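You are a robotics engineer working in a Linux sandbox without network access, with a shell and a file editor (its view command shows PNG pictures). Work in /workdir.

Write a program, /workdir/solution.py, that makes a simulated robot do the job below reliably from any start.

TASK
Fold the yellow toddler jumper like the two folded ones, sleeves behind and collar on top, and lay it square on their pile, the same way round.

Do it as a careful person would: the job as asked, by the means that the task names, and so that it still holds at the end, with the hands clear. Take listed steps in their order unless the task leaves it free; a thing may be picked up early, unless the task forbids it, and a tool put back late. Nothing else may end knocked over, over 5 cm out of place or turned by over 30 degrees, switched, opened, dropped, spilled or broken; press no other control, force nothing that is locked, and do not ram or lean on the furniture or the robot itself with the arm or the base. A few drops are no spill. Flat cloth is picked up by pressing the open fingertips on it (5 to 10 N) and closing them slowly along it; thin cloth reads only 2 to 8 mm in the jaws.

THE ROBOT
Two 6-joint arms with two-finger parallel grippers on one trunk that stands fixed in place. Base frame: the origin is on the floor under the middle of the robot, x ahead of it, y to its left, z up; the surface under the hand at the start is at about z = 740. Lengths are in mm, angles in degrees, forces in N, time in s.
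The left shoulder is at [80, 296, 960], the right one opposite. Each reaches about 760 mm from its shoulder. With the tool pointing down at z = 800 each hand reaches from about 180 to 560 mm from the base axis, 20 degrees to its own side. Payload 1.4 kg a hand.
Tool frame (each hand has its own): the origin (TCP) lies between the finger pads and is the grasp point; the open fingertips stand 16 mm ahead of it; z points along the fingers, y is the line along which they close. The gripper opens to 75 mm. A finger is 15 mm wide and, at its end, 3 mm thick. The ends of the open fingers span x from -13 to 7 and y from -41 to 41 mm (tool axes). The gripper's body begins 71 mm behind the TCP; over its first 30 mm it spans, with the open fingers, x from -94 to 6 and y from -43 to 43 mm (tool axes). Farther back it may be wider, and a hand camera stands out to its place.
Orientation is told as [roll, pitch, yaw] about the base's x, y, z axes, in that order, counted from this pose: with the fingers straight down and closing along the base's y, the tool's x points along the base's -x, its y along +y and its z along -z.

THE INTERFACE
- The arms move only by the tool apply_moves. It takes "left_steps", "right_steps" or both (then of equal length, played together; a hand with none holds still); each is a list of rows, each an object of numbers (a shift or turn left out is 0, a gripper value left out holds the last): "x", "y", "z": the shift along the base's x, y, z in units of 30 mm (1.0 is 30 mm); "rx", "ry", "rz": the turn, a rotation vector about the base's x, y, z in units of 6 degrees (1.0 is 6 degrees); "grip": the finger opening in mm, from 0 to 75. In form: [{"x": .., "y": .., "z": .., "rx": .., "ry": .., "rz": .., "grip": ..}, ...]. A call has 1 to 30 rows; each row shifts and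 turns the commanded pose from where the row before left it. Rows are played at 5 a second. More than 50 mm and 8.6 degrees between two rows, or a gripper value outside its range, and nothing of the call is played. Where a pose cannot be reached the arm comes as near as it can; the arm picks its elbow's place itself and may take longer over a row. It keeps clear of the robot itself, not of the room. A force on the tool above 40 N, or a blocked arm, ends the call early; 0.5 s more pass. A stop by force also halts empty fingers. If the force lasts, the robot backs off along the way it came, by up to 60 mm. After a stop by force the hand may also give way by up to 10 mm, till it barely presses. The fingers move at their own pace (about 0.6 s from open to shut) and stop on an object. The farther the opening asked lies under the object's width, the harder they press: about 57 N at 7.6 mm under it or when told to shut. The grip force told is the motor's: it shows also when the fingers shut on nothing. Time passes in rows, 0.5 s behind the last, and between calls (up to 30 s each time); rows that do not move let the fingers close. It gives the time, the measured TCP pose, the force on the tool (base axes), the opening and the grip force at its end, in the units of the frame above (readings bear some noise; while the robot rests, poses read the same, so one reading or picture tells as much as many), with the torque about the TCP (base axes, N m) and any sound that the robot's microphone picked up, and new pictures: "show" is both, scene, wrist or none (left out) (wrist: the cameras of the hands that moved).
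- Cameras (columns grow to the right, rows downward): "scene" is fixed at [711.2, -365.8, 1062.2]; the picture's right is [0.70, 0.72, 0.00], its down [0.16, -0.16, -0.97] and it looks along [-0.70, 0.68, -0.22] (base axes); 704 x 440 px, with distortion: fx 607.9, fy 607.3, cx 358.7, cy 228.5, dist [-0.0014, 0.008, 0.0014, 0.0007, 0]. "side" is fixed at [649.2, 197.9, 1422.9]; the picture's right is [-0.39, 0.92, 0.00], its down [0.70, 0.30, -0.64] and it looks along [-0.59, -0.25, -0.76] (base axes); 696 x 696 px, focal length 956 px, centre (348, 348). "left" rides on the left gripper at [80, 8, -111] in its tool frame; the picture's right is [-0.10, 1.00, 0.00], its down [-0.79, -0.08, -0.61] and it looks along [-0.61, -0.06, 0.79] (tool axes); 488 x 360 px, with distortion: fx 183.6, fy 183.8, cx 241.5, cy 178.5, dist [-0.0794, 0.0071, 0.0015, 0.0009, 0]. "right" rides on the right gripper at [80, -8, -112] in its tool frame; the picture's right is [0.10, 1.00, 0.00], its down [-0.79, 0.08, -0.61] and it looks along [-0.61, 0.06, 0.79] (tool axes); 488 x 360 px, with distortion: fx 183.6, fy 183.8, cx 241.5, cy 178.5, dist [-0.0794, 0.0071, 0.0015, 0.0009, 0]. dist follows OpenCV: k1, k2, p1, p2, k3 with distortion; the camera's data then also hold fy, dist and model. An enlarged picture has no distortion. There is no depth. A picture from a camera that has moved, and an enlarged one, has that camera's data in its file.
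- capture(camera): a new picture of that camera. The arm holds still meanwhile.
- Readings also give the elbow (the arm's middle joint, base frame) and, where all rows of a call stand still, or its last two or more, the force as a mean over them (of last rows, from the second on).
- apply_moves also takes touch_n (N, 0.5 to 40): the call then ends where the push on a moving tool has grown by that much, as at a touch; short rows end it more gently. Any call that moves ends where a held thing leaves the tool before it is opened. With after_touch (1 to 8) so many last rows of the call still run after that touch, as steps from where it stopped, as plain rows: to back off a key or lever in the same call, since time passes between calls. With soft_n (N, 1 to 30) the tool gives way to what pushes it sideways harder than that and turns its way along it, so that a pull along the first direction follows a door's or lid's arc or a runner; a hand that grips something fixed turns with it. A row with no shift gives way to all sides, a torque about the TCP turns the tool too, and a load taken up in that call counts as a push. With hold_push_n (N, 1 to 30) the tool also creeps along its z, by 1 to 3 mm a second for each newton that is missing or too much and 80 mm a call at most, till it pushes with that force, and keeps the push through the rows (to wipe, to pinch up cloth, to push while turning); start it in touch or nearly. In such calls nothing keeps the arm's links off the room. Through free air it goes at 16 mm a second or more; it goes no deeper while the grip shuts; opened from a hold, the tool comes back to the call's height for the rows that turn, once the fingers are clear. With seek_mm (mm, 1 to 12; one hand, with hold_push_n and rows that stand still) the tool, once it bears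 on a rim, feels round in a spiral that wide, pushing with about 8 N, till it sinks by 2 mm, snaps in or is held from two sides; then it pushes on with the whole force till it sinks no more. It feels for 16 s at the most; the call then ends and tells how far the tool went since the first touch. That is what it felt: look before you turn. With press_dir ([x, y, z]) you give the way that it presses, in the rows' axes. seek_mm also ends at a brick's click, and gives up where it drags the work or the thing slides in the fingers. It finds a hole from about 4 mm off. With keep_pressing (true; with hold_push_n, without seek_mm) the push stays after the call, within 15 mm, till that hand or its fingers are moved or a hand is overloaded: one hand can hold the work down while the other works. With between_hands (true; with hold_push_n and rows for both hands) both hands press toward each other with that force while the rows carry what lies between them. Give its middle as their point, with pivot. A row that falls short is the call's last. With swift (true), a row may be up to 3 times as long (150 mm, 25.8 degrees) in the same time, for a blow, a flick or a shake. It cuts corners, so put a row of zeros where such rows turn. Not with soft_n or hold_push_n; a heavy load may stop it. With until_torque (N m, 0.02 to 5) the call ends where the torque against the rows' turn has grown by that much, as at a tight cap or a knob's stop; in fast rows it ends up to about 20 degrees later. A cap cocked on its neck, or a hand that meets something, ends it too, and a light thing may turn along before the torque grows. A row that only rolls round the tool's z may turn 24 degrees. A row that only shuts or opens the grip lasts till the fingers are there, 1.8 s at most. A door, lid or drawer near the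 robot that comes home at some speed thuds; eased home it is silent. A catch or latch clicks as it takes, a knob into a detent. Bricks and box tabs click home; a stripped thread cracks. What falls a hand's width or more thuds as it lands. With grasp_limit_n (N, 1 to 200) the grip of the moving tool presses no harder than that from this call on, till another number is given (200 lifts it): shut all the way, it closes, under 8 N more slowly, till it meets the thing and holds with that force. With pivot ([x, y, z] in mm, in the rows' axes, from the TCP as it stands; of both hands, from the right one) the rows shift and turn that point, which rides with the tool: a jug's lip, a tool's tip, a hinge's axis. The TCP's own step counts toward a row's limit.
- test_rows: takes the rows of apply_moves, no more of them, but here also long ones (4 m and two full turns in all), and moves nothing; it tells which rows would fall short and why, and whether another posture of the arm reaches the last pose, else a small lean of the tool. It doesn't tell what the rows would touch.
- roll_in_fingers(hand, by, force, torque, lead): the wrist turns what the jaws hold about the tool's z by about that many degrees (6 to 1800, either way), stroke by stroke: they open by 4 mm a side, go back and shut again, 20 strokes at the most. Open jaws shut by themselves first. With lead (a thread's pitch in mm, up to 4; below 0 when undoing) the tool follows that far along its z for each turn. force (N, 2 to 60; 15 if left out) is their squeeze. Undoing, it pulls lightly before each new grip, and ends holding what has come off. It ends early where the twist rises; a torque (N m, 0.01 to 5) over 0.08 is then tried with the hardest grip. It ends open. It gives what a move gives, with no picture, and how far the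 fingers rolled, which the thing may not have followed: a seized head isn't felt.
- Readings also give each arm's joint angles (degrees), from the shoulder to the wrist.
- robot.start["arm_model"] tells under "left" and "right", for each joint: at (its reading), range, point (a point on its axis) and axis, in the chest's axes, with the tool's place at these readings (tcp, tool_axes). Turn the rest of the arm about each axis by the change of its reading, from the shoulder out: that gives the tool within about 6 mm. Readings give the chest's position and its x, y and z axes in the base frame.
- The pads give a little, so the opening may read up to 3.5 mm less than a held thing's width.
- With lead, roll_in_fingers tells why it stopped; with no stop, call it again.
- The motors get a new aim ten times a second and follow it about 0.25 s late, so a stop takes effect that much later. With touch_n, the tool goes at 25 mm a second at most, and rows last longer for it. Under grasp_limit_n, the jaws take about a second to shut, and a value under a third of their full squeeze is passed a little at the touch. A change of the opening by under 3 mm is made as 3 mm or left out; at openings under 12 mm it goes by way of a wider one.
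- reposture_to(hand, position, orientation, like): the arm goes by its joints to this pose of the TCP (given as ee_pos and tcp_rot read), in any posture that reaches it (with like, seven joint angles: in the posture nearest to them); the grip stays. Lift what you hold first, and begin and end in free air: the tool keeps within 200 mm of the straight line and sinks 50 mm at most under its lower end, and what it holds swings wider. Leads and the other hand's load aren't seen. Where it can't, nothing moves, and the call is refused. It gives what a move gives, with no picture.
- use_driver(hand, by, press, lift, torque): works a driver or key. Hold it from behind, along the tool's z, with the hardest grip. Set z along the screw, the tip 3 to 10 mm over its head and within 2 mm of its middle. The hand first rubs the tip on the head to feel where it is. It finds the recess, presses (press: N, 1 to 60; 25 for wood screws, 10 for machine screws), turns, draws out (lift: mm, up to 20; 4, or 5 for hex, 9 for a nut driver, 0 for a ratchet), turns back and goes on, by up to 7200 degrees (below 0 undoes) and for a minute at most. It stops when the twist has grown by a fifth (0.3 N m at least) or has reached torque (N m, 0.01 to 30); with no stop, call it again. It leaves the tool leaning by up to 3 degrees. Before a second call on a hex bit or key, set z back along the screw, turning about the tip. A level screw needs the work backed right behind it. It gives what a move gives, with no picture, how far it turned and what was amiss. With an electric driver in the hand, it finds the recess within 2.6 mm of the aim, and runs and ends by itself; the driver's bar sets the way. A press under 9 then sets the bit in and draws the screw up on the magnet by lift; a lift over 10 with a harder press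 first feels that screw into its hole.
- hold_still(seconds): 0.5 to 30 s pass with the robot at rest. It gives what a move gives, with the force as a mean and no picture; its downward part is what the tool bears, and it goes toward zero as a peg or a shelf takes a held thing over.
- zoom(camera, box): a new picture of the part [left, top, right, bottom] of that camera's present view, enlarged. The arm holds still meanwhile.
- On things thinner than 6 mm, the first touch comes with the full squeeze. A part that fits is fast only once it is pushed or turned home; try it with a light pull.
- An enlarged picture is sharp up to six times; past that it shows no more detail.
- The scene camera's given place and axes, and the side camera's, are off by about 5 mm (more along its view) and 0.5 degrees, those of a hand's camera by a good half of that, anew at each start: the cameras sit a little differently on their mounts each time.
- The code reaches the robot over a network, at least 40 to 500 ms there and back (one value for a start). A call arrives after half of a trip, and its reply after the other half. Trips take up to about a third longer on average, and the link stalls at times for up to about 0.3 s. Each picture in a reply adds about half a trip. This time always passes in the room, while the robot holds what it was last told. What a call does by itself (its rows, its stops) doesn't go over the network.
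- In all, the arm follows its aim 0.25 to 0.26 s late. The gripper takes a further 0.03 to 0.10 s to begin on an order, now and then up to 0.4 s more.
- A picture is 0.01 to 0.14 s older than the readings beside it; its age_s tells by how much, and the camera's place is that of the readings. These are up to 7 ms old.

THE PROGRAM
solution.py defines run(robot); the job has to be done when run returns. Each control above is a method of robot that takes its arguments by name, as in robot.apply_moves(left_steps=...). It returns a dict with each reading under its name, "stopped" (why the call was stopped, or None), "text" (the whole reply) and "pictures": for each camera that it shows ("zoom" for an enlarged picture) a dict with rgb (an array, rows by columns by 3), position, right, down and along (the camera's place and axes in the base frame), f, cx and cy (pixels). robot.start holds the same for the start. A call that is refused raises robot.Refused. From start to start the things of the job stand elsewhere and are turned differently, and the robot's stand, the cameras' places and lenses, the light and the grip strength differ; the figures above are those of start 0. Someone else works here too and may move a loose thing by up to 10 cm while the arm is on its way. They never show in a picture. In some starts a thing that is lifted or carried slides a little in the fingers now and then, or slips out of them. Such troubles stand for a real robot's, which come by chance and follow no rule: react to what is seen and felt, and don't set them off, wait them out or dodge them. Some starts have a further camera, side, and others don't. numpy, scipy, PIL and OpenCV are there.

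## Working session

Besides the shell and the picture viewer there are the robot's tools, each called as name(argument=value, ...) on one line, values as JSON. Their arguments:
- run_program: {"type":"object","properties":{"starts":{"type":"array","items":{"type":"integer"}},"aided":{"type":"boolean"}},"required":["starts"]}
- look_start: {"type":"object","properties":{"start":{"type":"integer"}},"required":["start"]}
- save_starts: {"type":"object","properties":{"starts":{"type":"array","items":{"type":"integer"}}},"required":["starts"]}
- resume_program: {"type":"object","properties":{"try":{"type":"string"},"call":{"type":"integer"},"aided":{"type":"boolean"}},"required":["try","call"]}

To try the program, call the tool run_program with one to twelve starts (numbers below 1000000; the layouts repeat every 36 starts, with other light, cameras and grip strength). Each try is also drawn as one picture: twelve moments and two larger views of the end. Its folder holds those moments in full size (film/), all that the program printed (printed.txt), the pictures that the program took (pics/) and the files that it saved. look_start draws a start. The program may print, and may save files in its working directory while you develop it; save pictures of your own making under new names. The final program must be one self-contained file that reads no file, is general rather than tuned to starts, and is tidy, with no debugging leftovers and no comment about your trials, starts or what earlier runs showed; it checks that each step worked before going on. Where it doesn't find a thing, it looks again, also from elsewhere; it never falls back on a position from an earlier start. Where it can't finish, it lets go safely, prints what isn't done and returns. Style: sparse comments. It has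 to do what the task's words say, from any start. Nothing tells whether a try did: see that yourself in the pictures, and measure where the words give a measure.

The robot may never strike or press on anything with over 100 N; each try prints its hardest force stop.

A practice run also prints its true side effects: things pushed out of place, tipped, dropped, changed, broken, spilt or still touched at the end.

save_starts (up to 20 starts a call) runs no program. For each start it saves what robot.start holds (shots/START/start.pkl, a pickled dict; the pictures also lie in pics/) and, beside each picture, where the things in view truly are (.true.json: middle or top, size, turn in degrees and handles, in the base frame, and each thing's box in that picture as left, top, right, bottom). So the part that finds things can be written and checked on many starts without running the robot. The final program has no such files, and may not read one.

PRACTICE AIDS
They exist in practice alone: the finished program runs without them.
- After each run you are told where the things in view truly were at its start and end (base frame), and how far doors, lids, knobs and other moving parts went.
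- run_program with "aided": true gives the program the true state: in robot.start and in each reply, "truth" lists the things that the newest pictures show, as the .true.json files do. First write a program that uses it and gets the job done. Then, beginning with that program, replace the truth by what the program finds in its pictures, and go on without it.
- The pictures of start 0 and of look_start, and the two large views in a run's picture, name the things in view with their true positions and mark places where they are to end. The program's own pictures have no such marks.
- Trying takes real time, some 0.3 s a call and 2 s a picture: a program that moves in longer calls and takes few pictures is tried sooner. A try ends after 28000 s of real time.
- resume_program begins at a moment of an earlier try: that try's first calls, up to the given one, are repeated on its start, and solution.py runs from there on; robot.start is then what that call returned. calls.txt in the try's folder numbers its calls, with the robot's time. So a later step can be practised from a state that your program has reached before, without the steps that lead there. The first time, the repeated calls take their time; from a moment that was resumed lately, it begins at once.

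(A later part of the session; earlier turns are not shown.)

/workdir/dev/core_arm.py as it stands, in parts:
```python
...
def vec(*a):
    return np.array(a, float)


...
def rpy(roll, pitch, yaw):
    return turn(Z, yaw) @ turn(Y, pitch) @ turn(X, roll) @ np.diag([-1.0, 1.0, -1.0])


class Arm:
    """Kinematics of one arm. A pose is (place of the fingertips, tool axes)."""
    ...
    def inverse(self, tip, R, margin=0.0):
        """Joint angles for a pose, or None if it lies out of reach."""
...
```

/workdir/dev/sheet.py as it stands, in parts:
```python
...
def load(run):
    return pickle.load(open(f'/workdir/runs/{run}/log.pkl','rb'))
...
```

View /workdir/v/b.png

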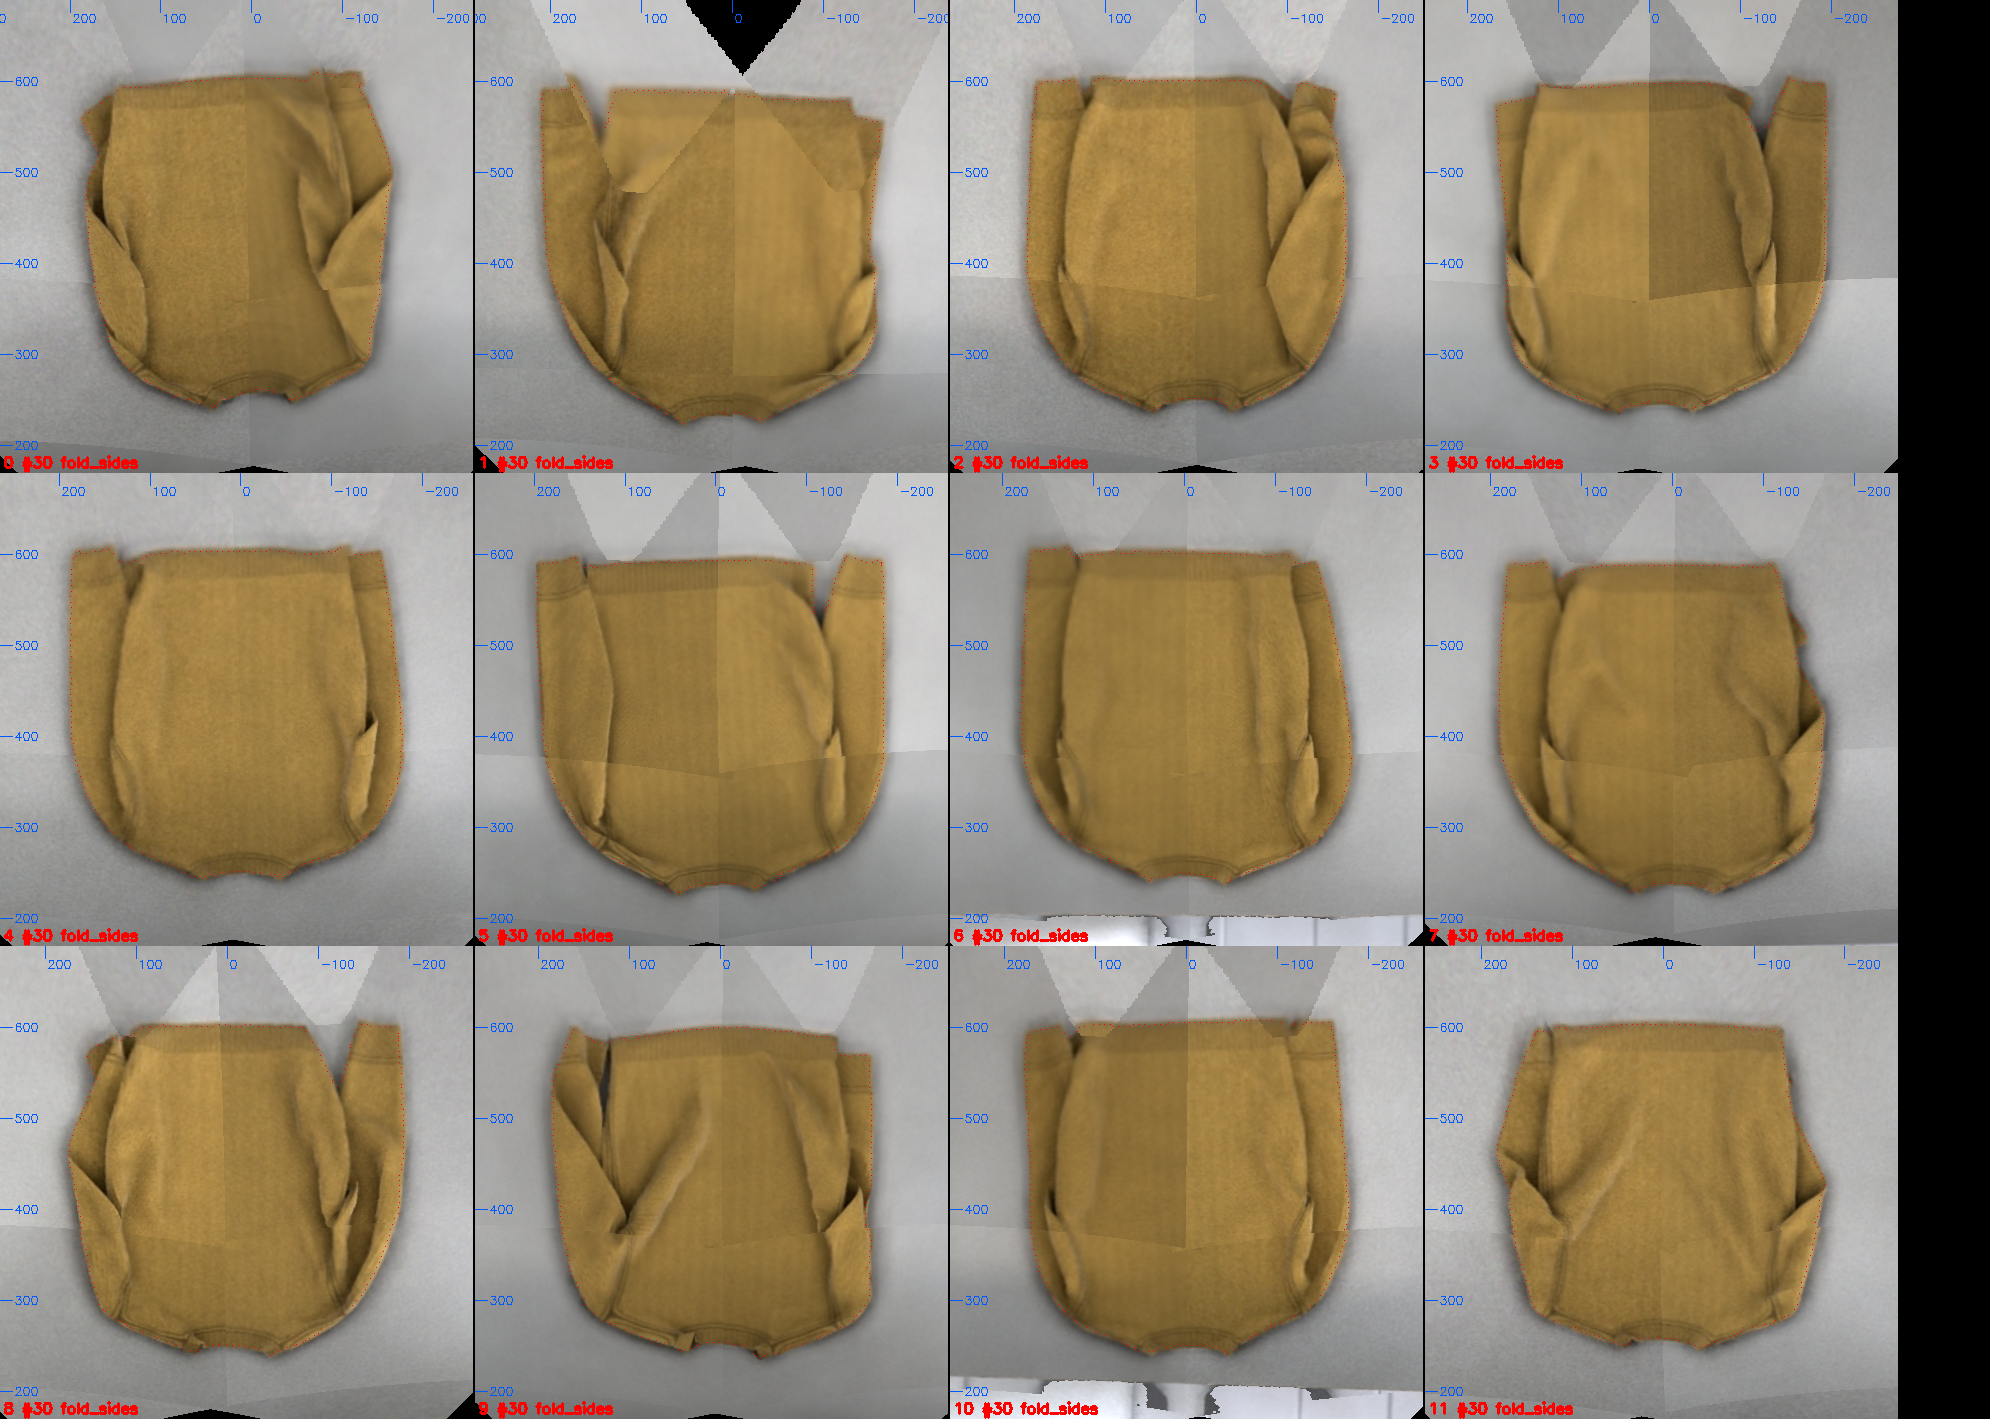

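```bash
cd /workdir/dev; sed -n 60,150p job_012.py; grep -h "^#" ../runs/012_start3/log.txt | awk '{print $2}' | uniq -c | head -50
```

```text
    def find_pile(self, near):
        x, y = near
        views = self.look(*[{'right': (vec(x + dx, y + dy, TABLE + 240), rpy(0, 0, 0))} for dx, dy in ((10, 70), (130, -50))])
        box = Box(top_view(views, 'pile', 42))
        note('pile', box)
        return box

    def turn_over(self, lie, y):
        """Lifts the jumper by its shoulders and lays it down toward the robot, on its face."""
        w, twist, far, end, tilt = (FLIP[k] for k in ('half', 'twist', 'far', 'end', 'tilt'))
        s = top_edge(w) + 13
        for attempt in range(4):
            spots = pair(lie, s, w, 1, -38, 65)
            spots = {h: (p, self.arms[h].leaned(p, R, -Y)) for h, (p, R) in spots.items()}
            views = self.look(raised(spots, 70), grip=36)
            seen = fit_lie(edge_points(views), lie)
            note('hover', (seen.numbers - lie.numbers).round(1))
            if self.pinch(spots, force=6 + attempt):
                break
            self.let_go(SIDE, 36, vec(0, 0, 30))
        else:
            raise Failed('the shoulders could not be picked up')
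        x0, y0 = lie.at(s, 0)[:2]
        at = lambda x, k, height, yaw, pitch=-40, tilt=0: pair(Lie(0, y0 + k * (y - y0), 0), x, w, height, pitch, yaw, tilt)
        yaw = 65 + twist
        self.move(at(x0 - 5, 0, 90, 65 + 0.4 * twist), at(x0 - 35, 0.1, 210, yaw), at(x0 - 25, 0.4, 310, yaw),
                  at(far - 50, 1, 400, yaw), at(far, 1, 385, yaw), step=35, lean=-Y)
        self.move(at(far, 1, 360, yaw), at(far - 40, 1, 325, yaw), at(far - 130, 1, 270, yaw), at(end + 160, 1, 175, yaw),
                  at(end + 80, 1, 85, 75 + twist / 2, -33, tilt / 2), at(end + 20, 1, 30, 88, -25, tilt), at(end, 1, 12, 88, -25, tilt),
                  step=25, lean=-Y)
        self.let_go(SIDE, 30, vec(-9, 0, 60))
        return Lie(end - s, y, 0)

    def sleeve_end(self, cells, lie, g):
        """A place to pinch near the end of a sleeve, as (s, w), and how far the sleeve reaches."""
        own = lie.own(cells) * (1, g)
        own = own[own[:, 1] > side_edge(own[:, 0]) + 8]
        far = np.linalg.norm(own - SHOULDER, axis=1)
        reach = np.percentile(far, 98)
        spot = own[abs(far - reach + SPREAD['back']) < 10].mean(0)
        return vec(spot[0], max(spot[1], side_edge(spot[0]) + 22)), reach

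    def spread_sleeves(self, lie):
        for attempt in range(3):
            views = self.survey(lie.origin[1])
            mask = top_view(views, 'jumper', 4)
            lie = fit_lie(rim_of(mask), lie, (10, 4))
            ends = {h: self.sleeve_end(GRID[mask], lie, g) for h, g in SIDE.items()}
            angles = {h: np.degrees(np.arctan2(*(spot - SHOULDER)[::-1])) for h, (spot, _) in ends.items()}
            note('face down', lie.numbers.round(), {h: (ends[h][0].round(), round(ends[h][1]), round(angles[h])) for h in SIDE})
            hands = [h for h in SIDE if abs(angles[h] - 47) > 9 or ends[h][1] < 240]
            if not hands or attempt == 2:
                return lie

            def pose(h, k, height):
                angle = angles[h] + k * (47 - angles[h])
                radius = np.linalg.norm(ends[h][0] - SHOULDER) + k * SPREAD['slack']
                s, w = SHOULDER + np.sqrt(radius ** 2 - height ** 2) * vec(np.cos(np.radians(angle)), np.sin(np.radians(angle)))
                return lie.at(s, SIDE[h] * w, height), rpy(0, 0, lie.yaw + SIDE[h] * angle)
            spots = {h: pose(h, 0, 1) for h in hands}
            self.move({**self.park('left'), **self.park('right'), **raised(spots, 90)}, grip=36)
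            self.pinch(spots)
            lift = SPREAD['lift']
            self.move(*[{h: pose(h, k, z) for h in hands} for k, z in ((0.1, lift), (0.5, lift), (0.85, lift * 0.7), (1, 10))], step=20)
            self.let_go(hands, 36, vec(0, 0, 90))

    def fold_sleeve(self, lie, hand):
        """Takes a sleeve at the elbow and lays it across the back, which folds that side in."""
        g, R = SIDE[hand], rpy(0, 0, lie.yaw)
        s0, w0, s1, w1 = (ELBOW[k] for k in ('s0', 'w0', 's1', 'w1'))
        spot = {hand: (lie.at(s0, g * w0, 1), R)}
        self.move({**self.park('left'), **self.park('right'), **raised(spot, 100)}, grip=36)
        for attempt in range(3):
            if self.pinch(spot, force=6 + attempt):
                break
            self.let_go([hand], 36, vec(0, 0, 20))
        else:
            raise Failed('a sleeve could not be picked up')
        r, way = (w0 - w1) / 2, []
        for angle, k in ((25, 0.96), (55, 0.92), (90, 0.9), (125, 0.94), (155, 0.98), (174, 1)):
            u = (1 - k * np.cos(np.radians(angle))) / 2
            way.append({hand: (lie.at(s0 + (s1 - s0) * u, g * (w0 - 2 * r * u), 6 + r * k * np.sin(np.radians(angle))), R)})
        self.move(*way, step=30)
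        self.let_go([hand], 40, vec(0, 0, 90))

    def fold_in_half(self, lie):
        """Lays the shoulders on the hem, so that the collar comes up on top."""
        mask = top_view(self.survey(lie.origin[1]), 'jumper', 10)
        box = Box(mask)
        own = box.frame.own(GRID[mask])
      2 find_jumper/survey/look
      4 find_jumper/look
      1 turn_over/look
      4 turn_over/pinch
      9 turn_over
      2 turn_over/let_go
      2 spread_sleeves/survey/look
      1 spread_sleeves
      1 spread_sleeves/pinch
```

```bash
cd /workdir/dev; python3 tv.py 013 2,5,8,11 fold_sides 230 1.15 6
```

```text
(no output)
```

View /workdir/v/a.png

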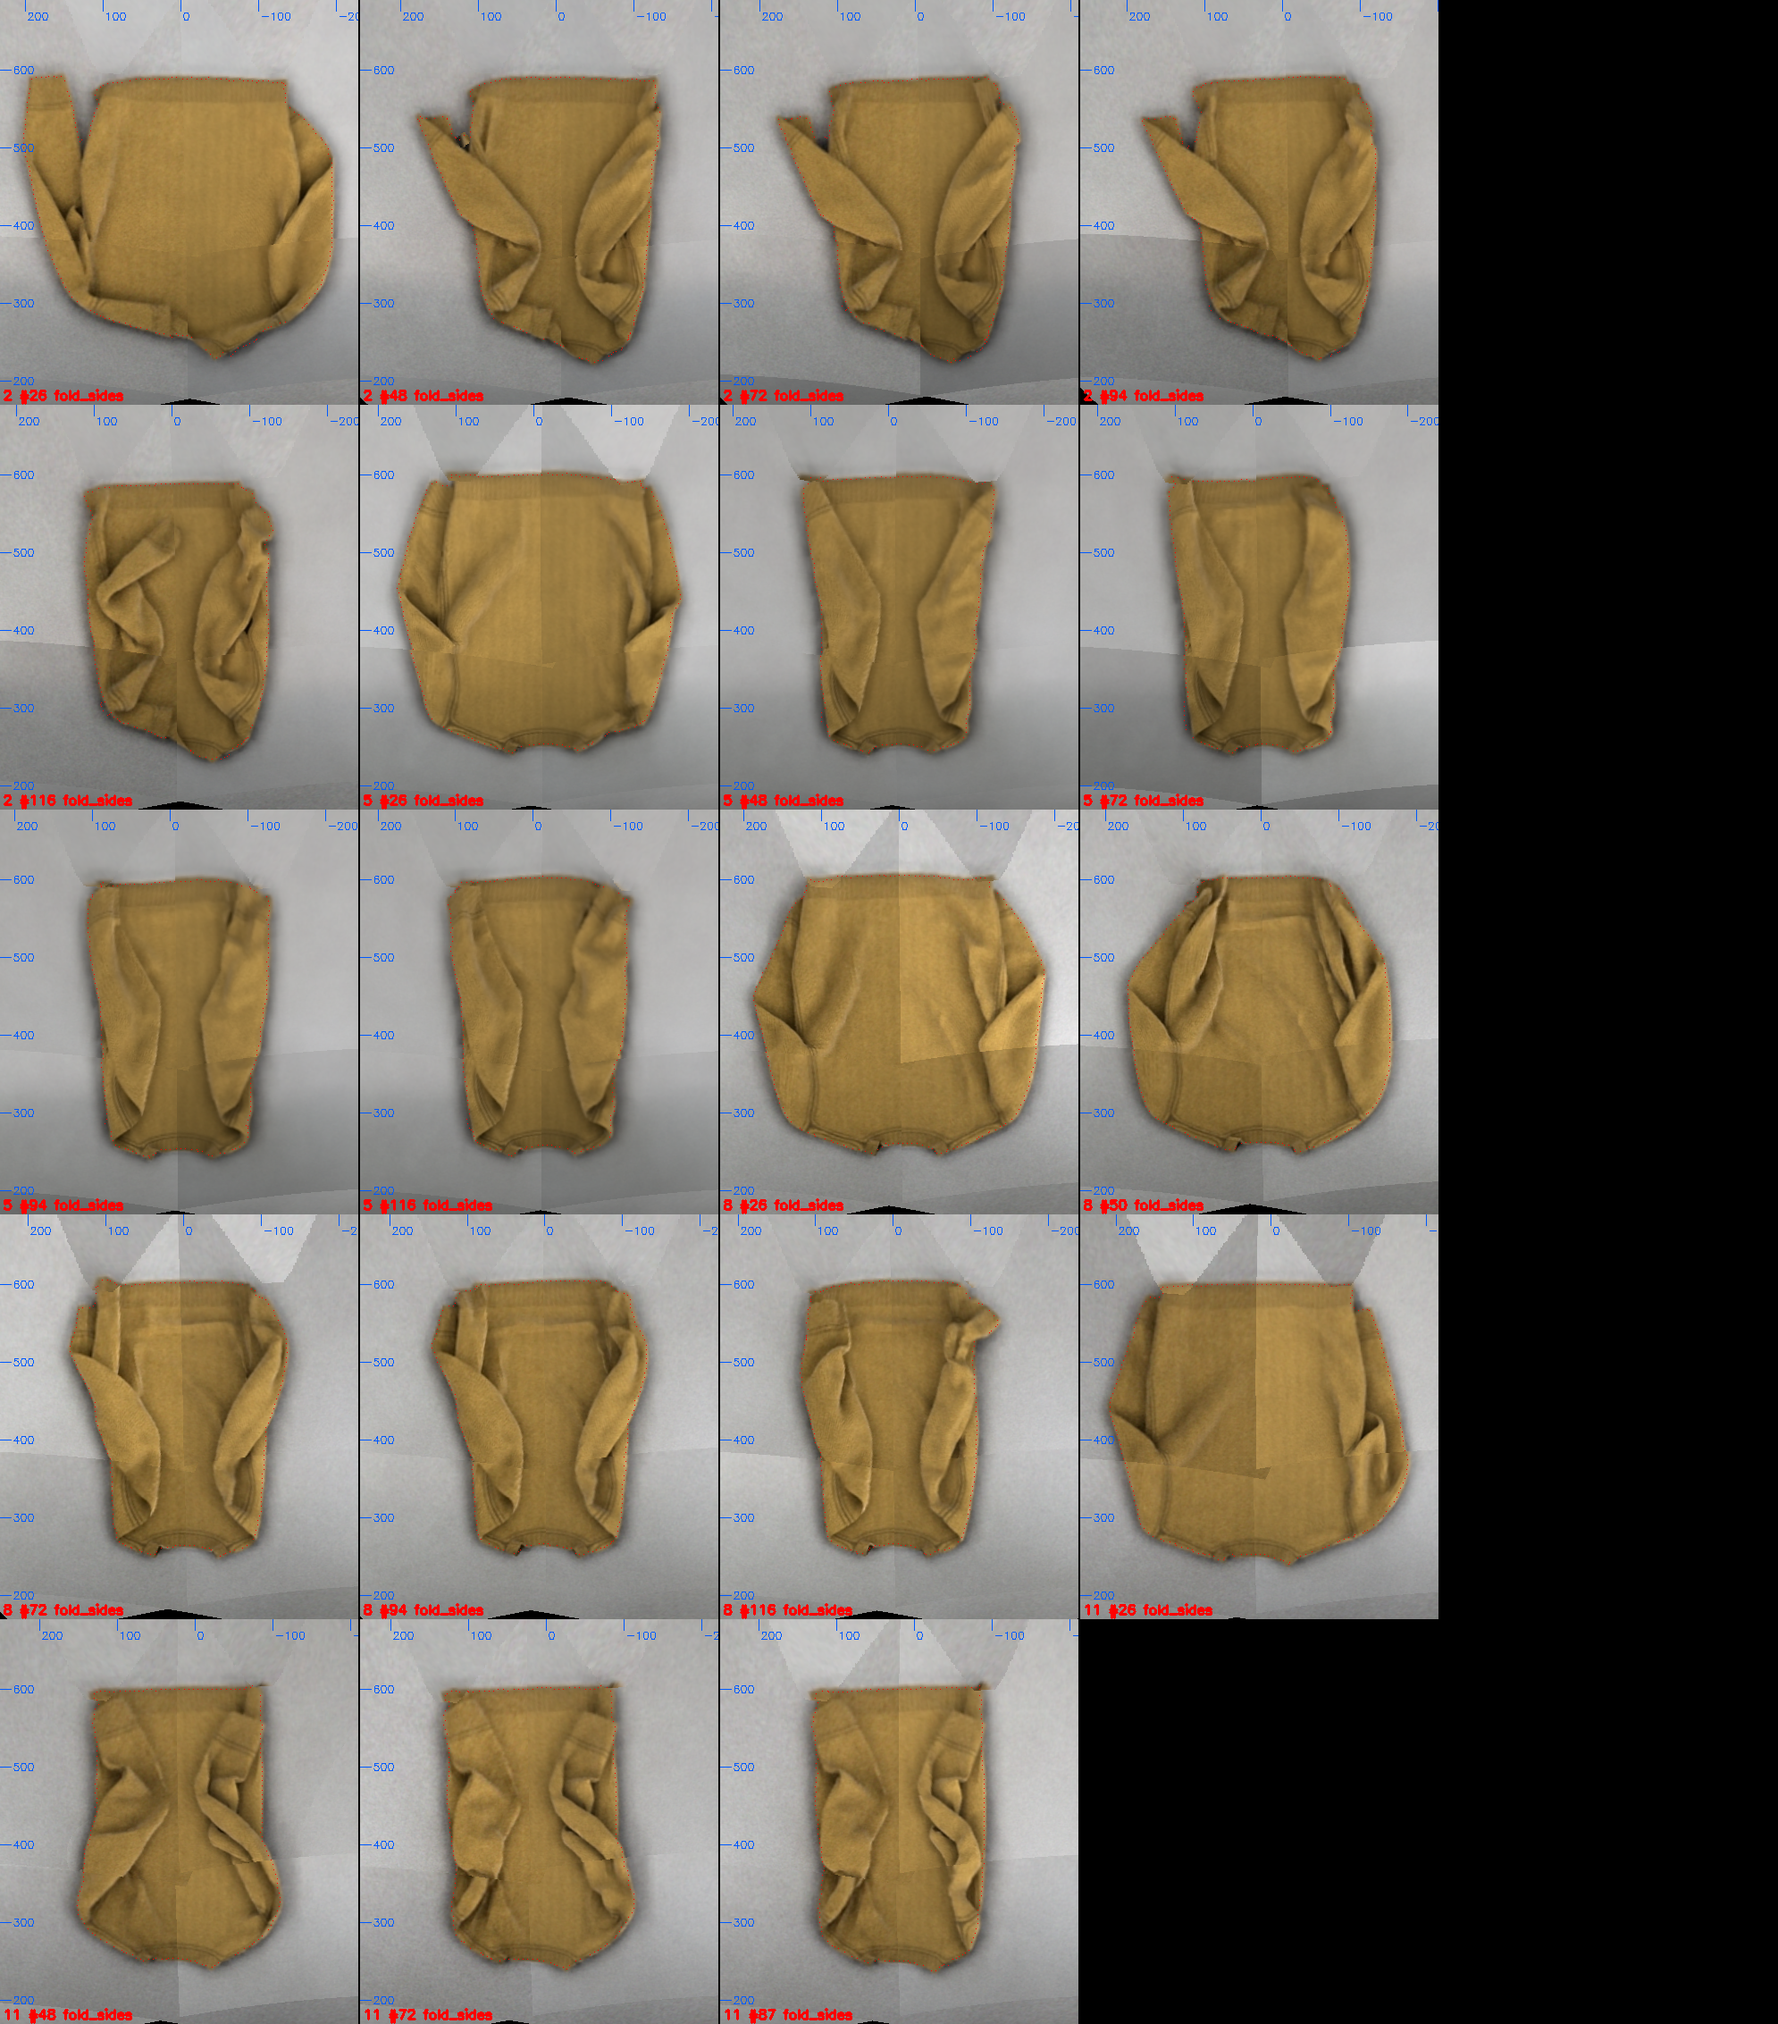

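```bash
cd /workdir/dev; for s in 0 1 2 3 4 5 6 7 8 9 10 11; do echo $s $(grep -h "^#" ../runs/012_start$s/log.txt | awk '{print $2}' | cut -d/ -f1 | uniq | tr '\n' ' ') $(grep FAILED ../runs/012_start$s/log.txt | cut -c1-80); done; python3 tv.py 012 0,1,2,4,5,6,7,8,9,10,11 spread_sleeves:1,fold_in_half 400 2.0 6
```

```text
0 find_jumper turn_over spread_sleeves NOTE FAILED TypeError("unsupported operand type(s) for -: 'NoneType' and 'float'
1 find_jumper turn_over spread_sleeves fold_sleeve fold_in_half NOTE FAILED Failed('the shoulders could not be picked up') [('do', 618), ('fold_
2 find_jumper turn_over spread_sleeves NOTE FAILED TypeError("unsupported operand type(s) for -: 'NoneType' and 'float'
3 find_jumper turn_over spread_sleeves NOTE FAILED TypeError("unsupported operand type(s) for -: 'NoneType' and 'float'
4 find_jumper turn_over spread_sleeves NOTE FAILED IndexError('index -1 is out of bounds for axis 0 with size 0') [('do
5 find_jumper turn_over spread_sleeves NOTE FAILED TypeError("unsupported operand type(s) for -: 'NoneType' and 'float'
6 find_jumper turn_over spread_sleeves NOTE FAILED TypeError("unsupported operand type(s) for -: 'NoneType' and 'float'
7 find_jumper turn_over spread_sleeves fold_sleeve fold_in_half find_packet do find_pile lay_on_pile check_pile
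8 find_jumper turn_over spread_sleeves NOTE FAILED TypeError("unsupported operand type(s) for -: 'NoneType' and 'float'
9 find_jumper turn_over spread_sleeves fold_sleeve fold_in_half find_packet do find_pile lay_on_pile check_pile
10 find_jumper turn_over spread_sleeves NOTE FAILED IndexError('index -1 is out of bounds for axis 0 with size 0') [('do
11 find_jumper turn_over spread_sleeves NOTE FAILED TypeError("unsupported operand type(s) for -: 'NoneType' and 'float'
```

View /workdir/v/a.png

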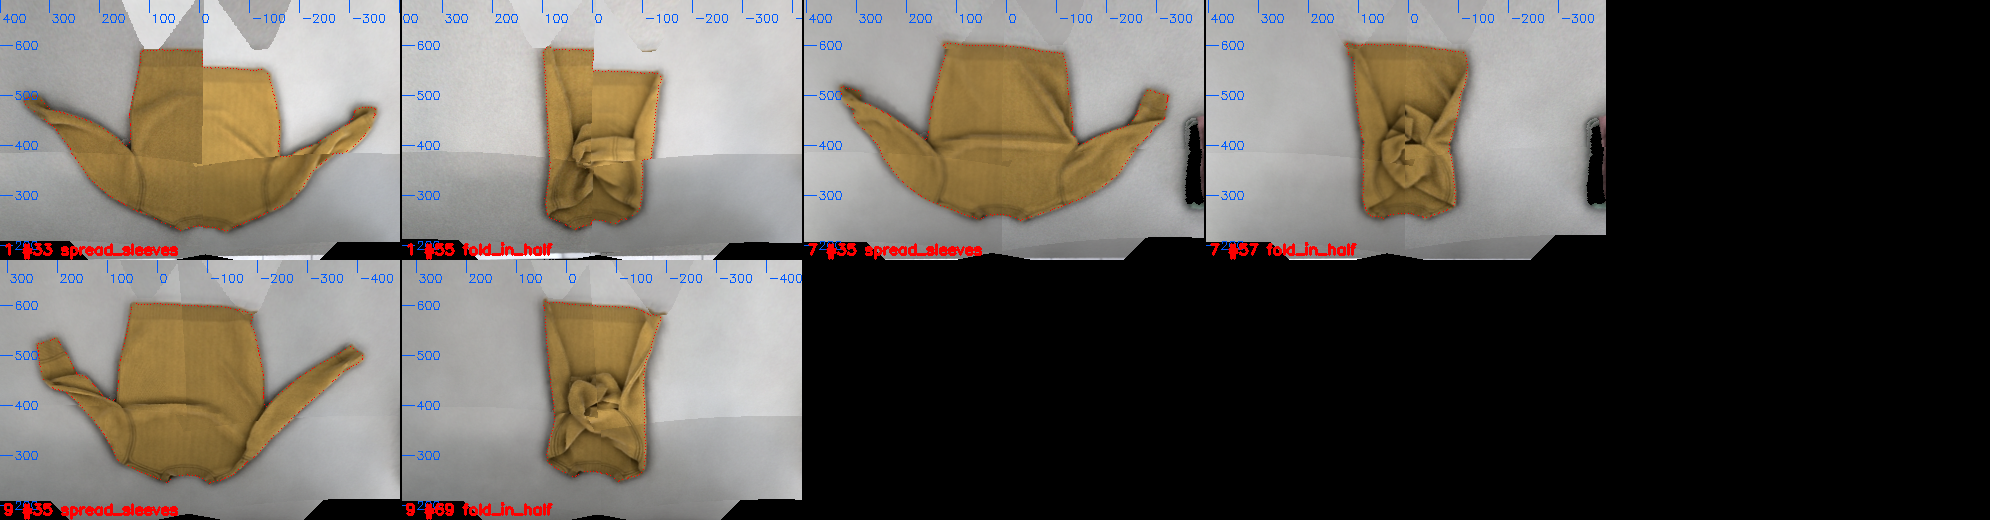

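```bash
cd /workdir; grep -h "    |" runs/01[234]_start*/log.txt | sed 's/[-0-9.]\+/N/g' | sort | uniq -c | sort -rn | head -30; grep -h "^#" runs/01[234]_start*/log.txt | cut -d' ' -f7- | sed 's/[-0-9.]\+/N/g' | sort | uniq -c | sort -rn | head; grep -B3 -A3 -h "out of reach" runs/013_start0/log.txt | cut -c1-330
```

```text
     10     | right hand out of reach, approached as far as the arm can: row N (row N: the arm would meet the other arm; short by N mm and N degrees)
      6     | left hand out of reach, approached as far as the arm can: row N (row N: the arm would meet the other arm; short by N mm and N degrees)
      2     | stops so far: N
      2     | right hand out of reach, approached as far as the arm can: row N (row N: joint N at its end (N is at the shoulder); short by N mm and N degrees)
      1     | the right forearm leant on something, up to N N
      1     | right hand out of reach, approached as far as the arm can: row N (row N: the arm would meet the robot's body; short by N mm and N degrees)
      1     | left hand out of reach, approached as far as the arm can: row N (row N: the arm would meet the robot's body; short by N mm and N degrees)
   1873 
      1 stopped in row N (right hand): the arm was blocked; the commanded pose is now the measured one
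      1 stopped in row N (left hand): the held thing left the tool; the commanded pose is now the measured one
      1 stopped in row N (left hand): the arm was blocked (arm near the other arm); the commanded pose is now the measured one
#3 find_jumper/look apply_moves t=4.8 real 9 
    l 6 tip [279.  232.7 902.8] [-0.7, -34.7, 0.3] err [ 9.  -5.2  2.8] F [0.6, 0.0, 0.5] w 0.0 43.9
    r 6 tip [271.5 -11.3 900.2] [-0.1, -34.7, 0.4] err [1.5 0.8 0.2] F [0.0, -0.4, 0.1] w 0.0 39.2
    | left hand out of reach, approached as far as the arm can: row 6 (row 6: the arm would meet the robot's body; short by 6.0 mm and 1.0 degrees)
NOTE FAILED Stopped('out of reach') [('do', 621), ('find_jumper', 468), ('look', 378), ('move', 373), ('play', 362)]
```

```bash
cd /workdir; grep -B3 -A1 -h "joint 4 at\|robot's body" runs/01[234]_start*/log.txt | cut -c1-250; cd dev; python3 - <<'E'
import pickle
exec(open('core_arm.py').read())
st=pickle.load(open('/workdir/shots/0/start.pkl','rb'))
a=Arm(st['arm_model']['left'],np.array(st['chest position']))
print(np.degrees(a.limits).round(), a.points.round(), a.links, a.wrist)
for x in (200,220,250,300):
  for y in (10,110,210):
    print(x,y,[ (p, None if a.inverse(vec(x,y,750),rpy(0,p,-22)) is None else np.degrees(a.inverse(vec(x,y,750),rpy(0,p,-22))).round().tolist()) for p in (0,20)])
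E
```

```text
#3 find_jumper/look apply_moves t=4.8 real 9 
    l 6 tip [279.  232.7 902.8] [-0.7, -34.7, 0.3] err [ 9.  -5.2  2.8] F [0.6, 0.0, 0.5] w 0.0 43.9
    r 6 tip [271.5 -11.3 900.2] [-0.1, -34.7, 0.4] err [1.5 0.8 0.2] F [0.0, -0.4, 0.1] w 0.0 39.2
    | left hand out of reach, approached as far as the arm can: row 6 (row 6: the arm would meet the robot's body; short by 6.0 mm and 1.0 degrees)
NOTE FAILED Stopped('out of reach') [('do', 621), ('find_jumper', 468), ('look', 378), ('move', 373), ('play', 362)]
--
#14 turn_over apply_moves t=36.9 real 177 
    l 18 tip [ 314.   115.5 1099.3] [5.9, -40.6, -99.7] err [-10.4   0.9 -28.8] F [-1.4, -0.3, -2.4] w 3.8 6.2
    r 18 tip [ 307.  -109.9 1085.1] [1.9, -36.4, 92.2] err [-14.6   2.5 -36.4] F [0.3, 0.1, -1.1] w 1.7 53.8
    | right hand out of reach, approached as far as the arm can: row 17 (row 17: joint 4 at its end (1 is at the shoulder); short by 11.0 mm and 1.0 degrees)
#15 turn_over capture t=None real 181 
--
#3 find_jumper/look apply_moves t=5.7 real 9 
    l 6 tip [269.1  15.6 899.7] [0.2, -34.7, -0.3] err [-0.9 -1.7 -0.4] F [0.0, -0.8, -0.4] w 0.0 38.6
    r 6 tip [ 275.9 -229.3  904.2] [0.7, -34.8, -0.1] err [5.9 3.4 4.2] F [-0.4, -0.8, -0.2] w 0.0 34.4
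    | right hand out of reach, approached as far as the arm can: row 6 (row 6: the arm would meet the robot's body; short by 4.0 mm and 0.0 degrees)
NOTE FAILED Stopped('out of reach') [('do', 621), ('find_jumper', 468), ('look', 378), ('move', 373), ('play', 362)]
--
#31 fold_sides/survey/look apply_moves t=59.7 real 380 
    l 4 tip [400.2 131.  945.6] [-1.1, 2.3, 0.8] err [-77.1  -3.9   3. ] F [-1.8, 0.7, -0.1] w 0.0 41.3
    r 4 tip [ 389.7 -132.2  954.1] [-5.0, 2.1, 0.9] err [-78.    0.2   7.2] F [-2.1, -0.7, -0.8] w 0.0 39.4
    | right hand out of reach, approached as far as the arm can: row 2 (row 2: joint 4 at its end (1 is at the shoulder); short by 7.0 mm and 0.0 degrees)
NOTE FAILED Stopped('out of reach') [('do', 617), ('fold_sides', 538), ('survey', 462), ('look', 378), ('move', 373), ('play', 362)]
[[-148.  173.]
 [ -88.  118.]
 [   2.  175.]
 [ -88.   88.]
 [   2.  178.]
 [-118.  118.]] [[  60.  300.  919.]
 [  80.  296.  960.]
 [ 117.  288. 1221.]
 [ 363.  234. 1237.]
 [ 401.  226. 1163.]
 [ 362.  234. 1128.]] [263.9913635  252.17622806  73.95080816] [-4.10075512e+01  4.55919857e-02 -1.82283577e+02]
200 10 [(0, [60.0, 34.0, 112.0, 33.0, 90.0, 38.0]), (20, [55.0, 50.0, 91.0, 56.0, 79.0, 31.0])]
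200 110 [(0, [49.0, 22.0, 134.0, 24.0, 90.0, 27.0]), (20, [44.0, 38.0, 114.0, 46.0, 83.0, 21.0])]
200 210 [(0, [31.0, 11.0, 150.0, 19.0, 90.0, 9.0]), (20, [29.0, 30.0, 130.0, 39.0, 88.0, 6.0])]
220 10 [(0, [57.0, 36.0, 109.0, 35.0, 90.0, 35.0]), (20, [52.0, 52.0, 86.0, 59.0, 80.0, 29.0])]
220 110 [(0, [46.0, 24.0, 131.0, 25.0, 90.0, 24.0]), (20, [42.0, 41.0, 110.0, 49.0, 83.0, 19.0])]
220 210 [(0, [28.0, 14.0, 146.0, 20.0, 90.0, 6.0]), (20, [27.0, 33.0, 126.0, 42.0, 88.0, 5.0])]
250 10 [(0, [53.0, 39.0, 104.0, 37.0, 90.0, 31.0]), (20, [49.0, 56.0, 78.0, 63.0, 81.0, 26.0])]
250 110 [(0, [42.0, 27.0, 125.0, 28.0, 90.0, 20.0]), (20, [39.0, 44.0, 103.0, 52.0, 84.0, 16.0])]
250 210 [(0, [25.0, 18.0, 139.0, 22.0, 90.0, 3.0]), (20, [24.0, 36.0, 118.0, 45.0, 89.0, 2.0])]
300 10 [(0, [48.0, 44.0, 94.0, 42.0, 90.0, 26.0]), (20, [45.0, 65.0, 62.0, 72.0, 82.0, 21.0])]
300 110 [(0, [36.0, 33.0, 115.0, 32.0, 90.0, 14.0]), (20, [34.0, 51.0, 89.0, 60.0, 86.0, 12.0])]
300 210 [(0, [21.0, 26.0, 128.0, 27.0, 90.0, -1.0]), (20, [21.0, 43.0, 104.0, 52.0, 90.0, -1.0])]
```

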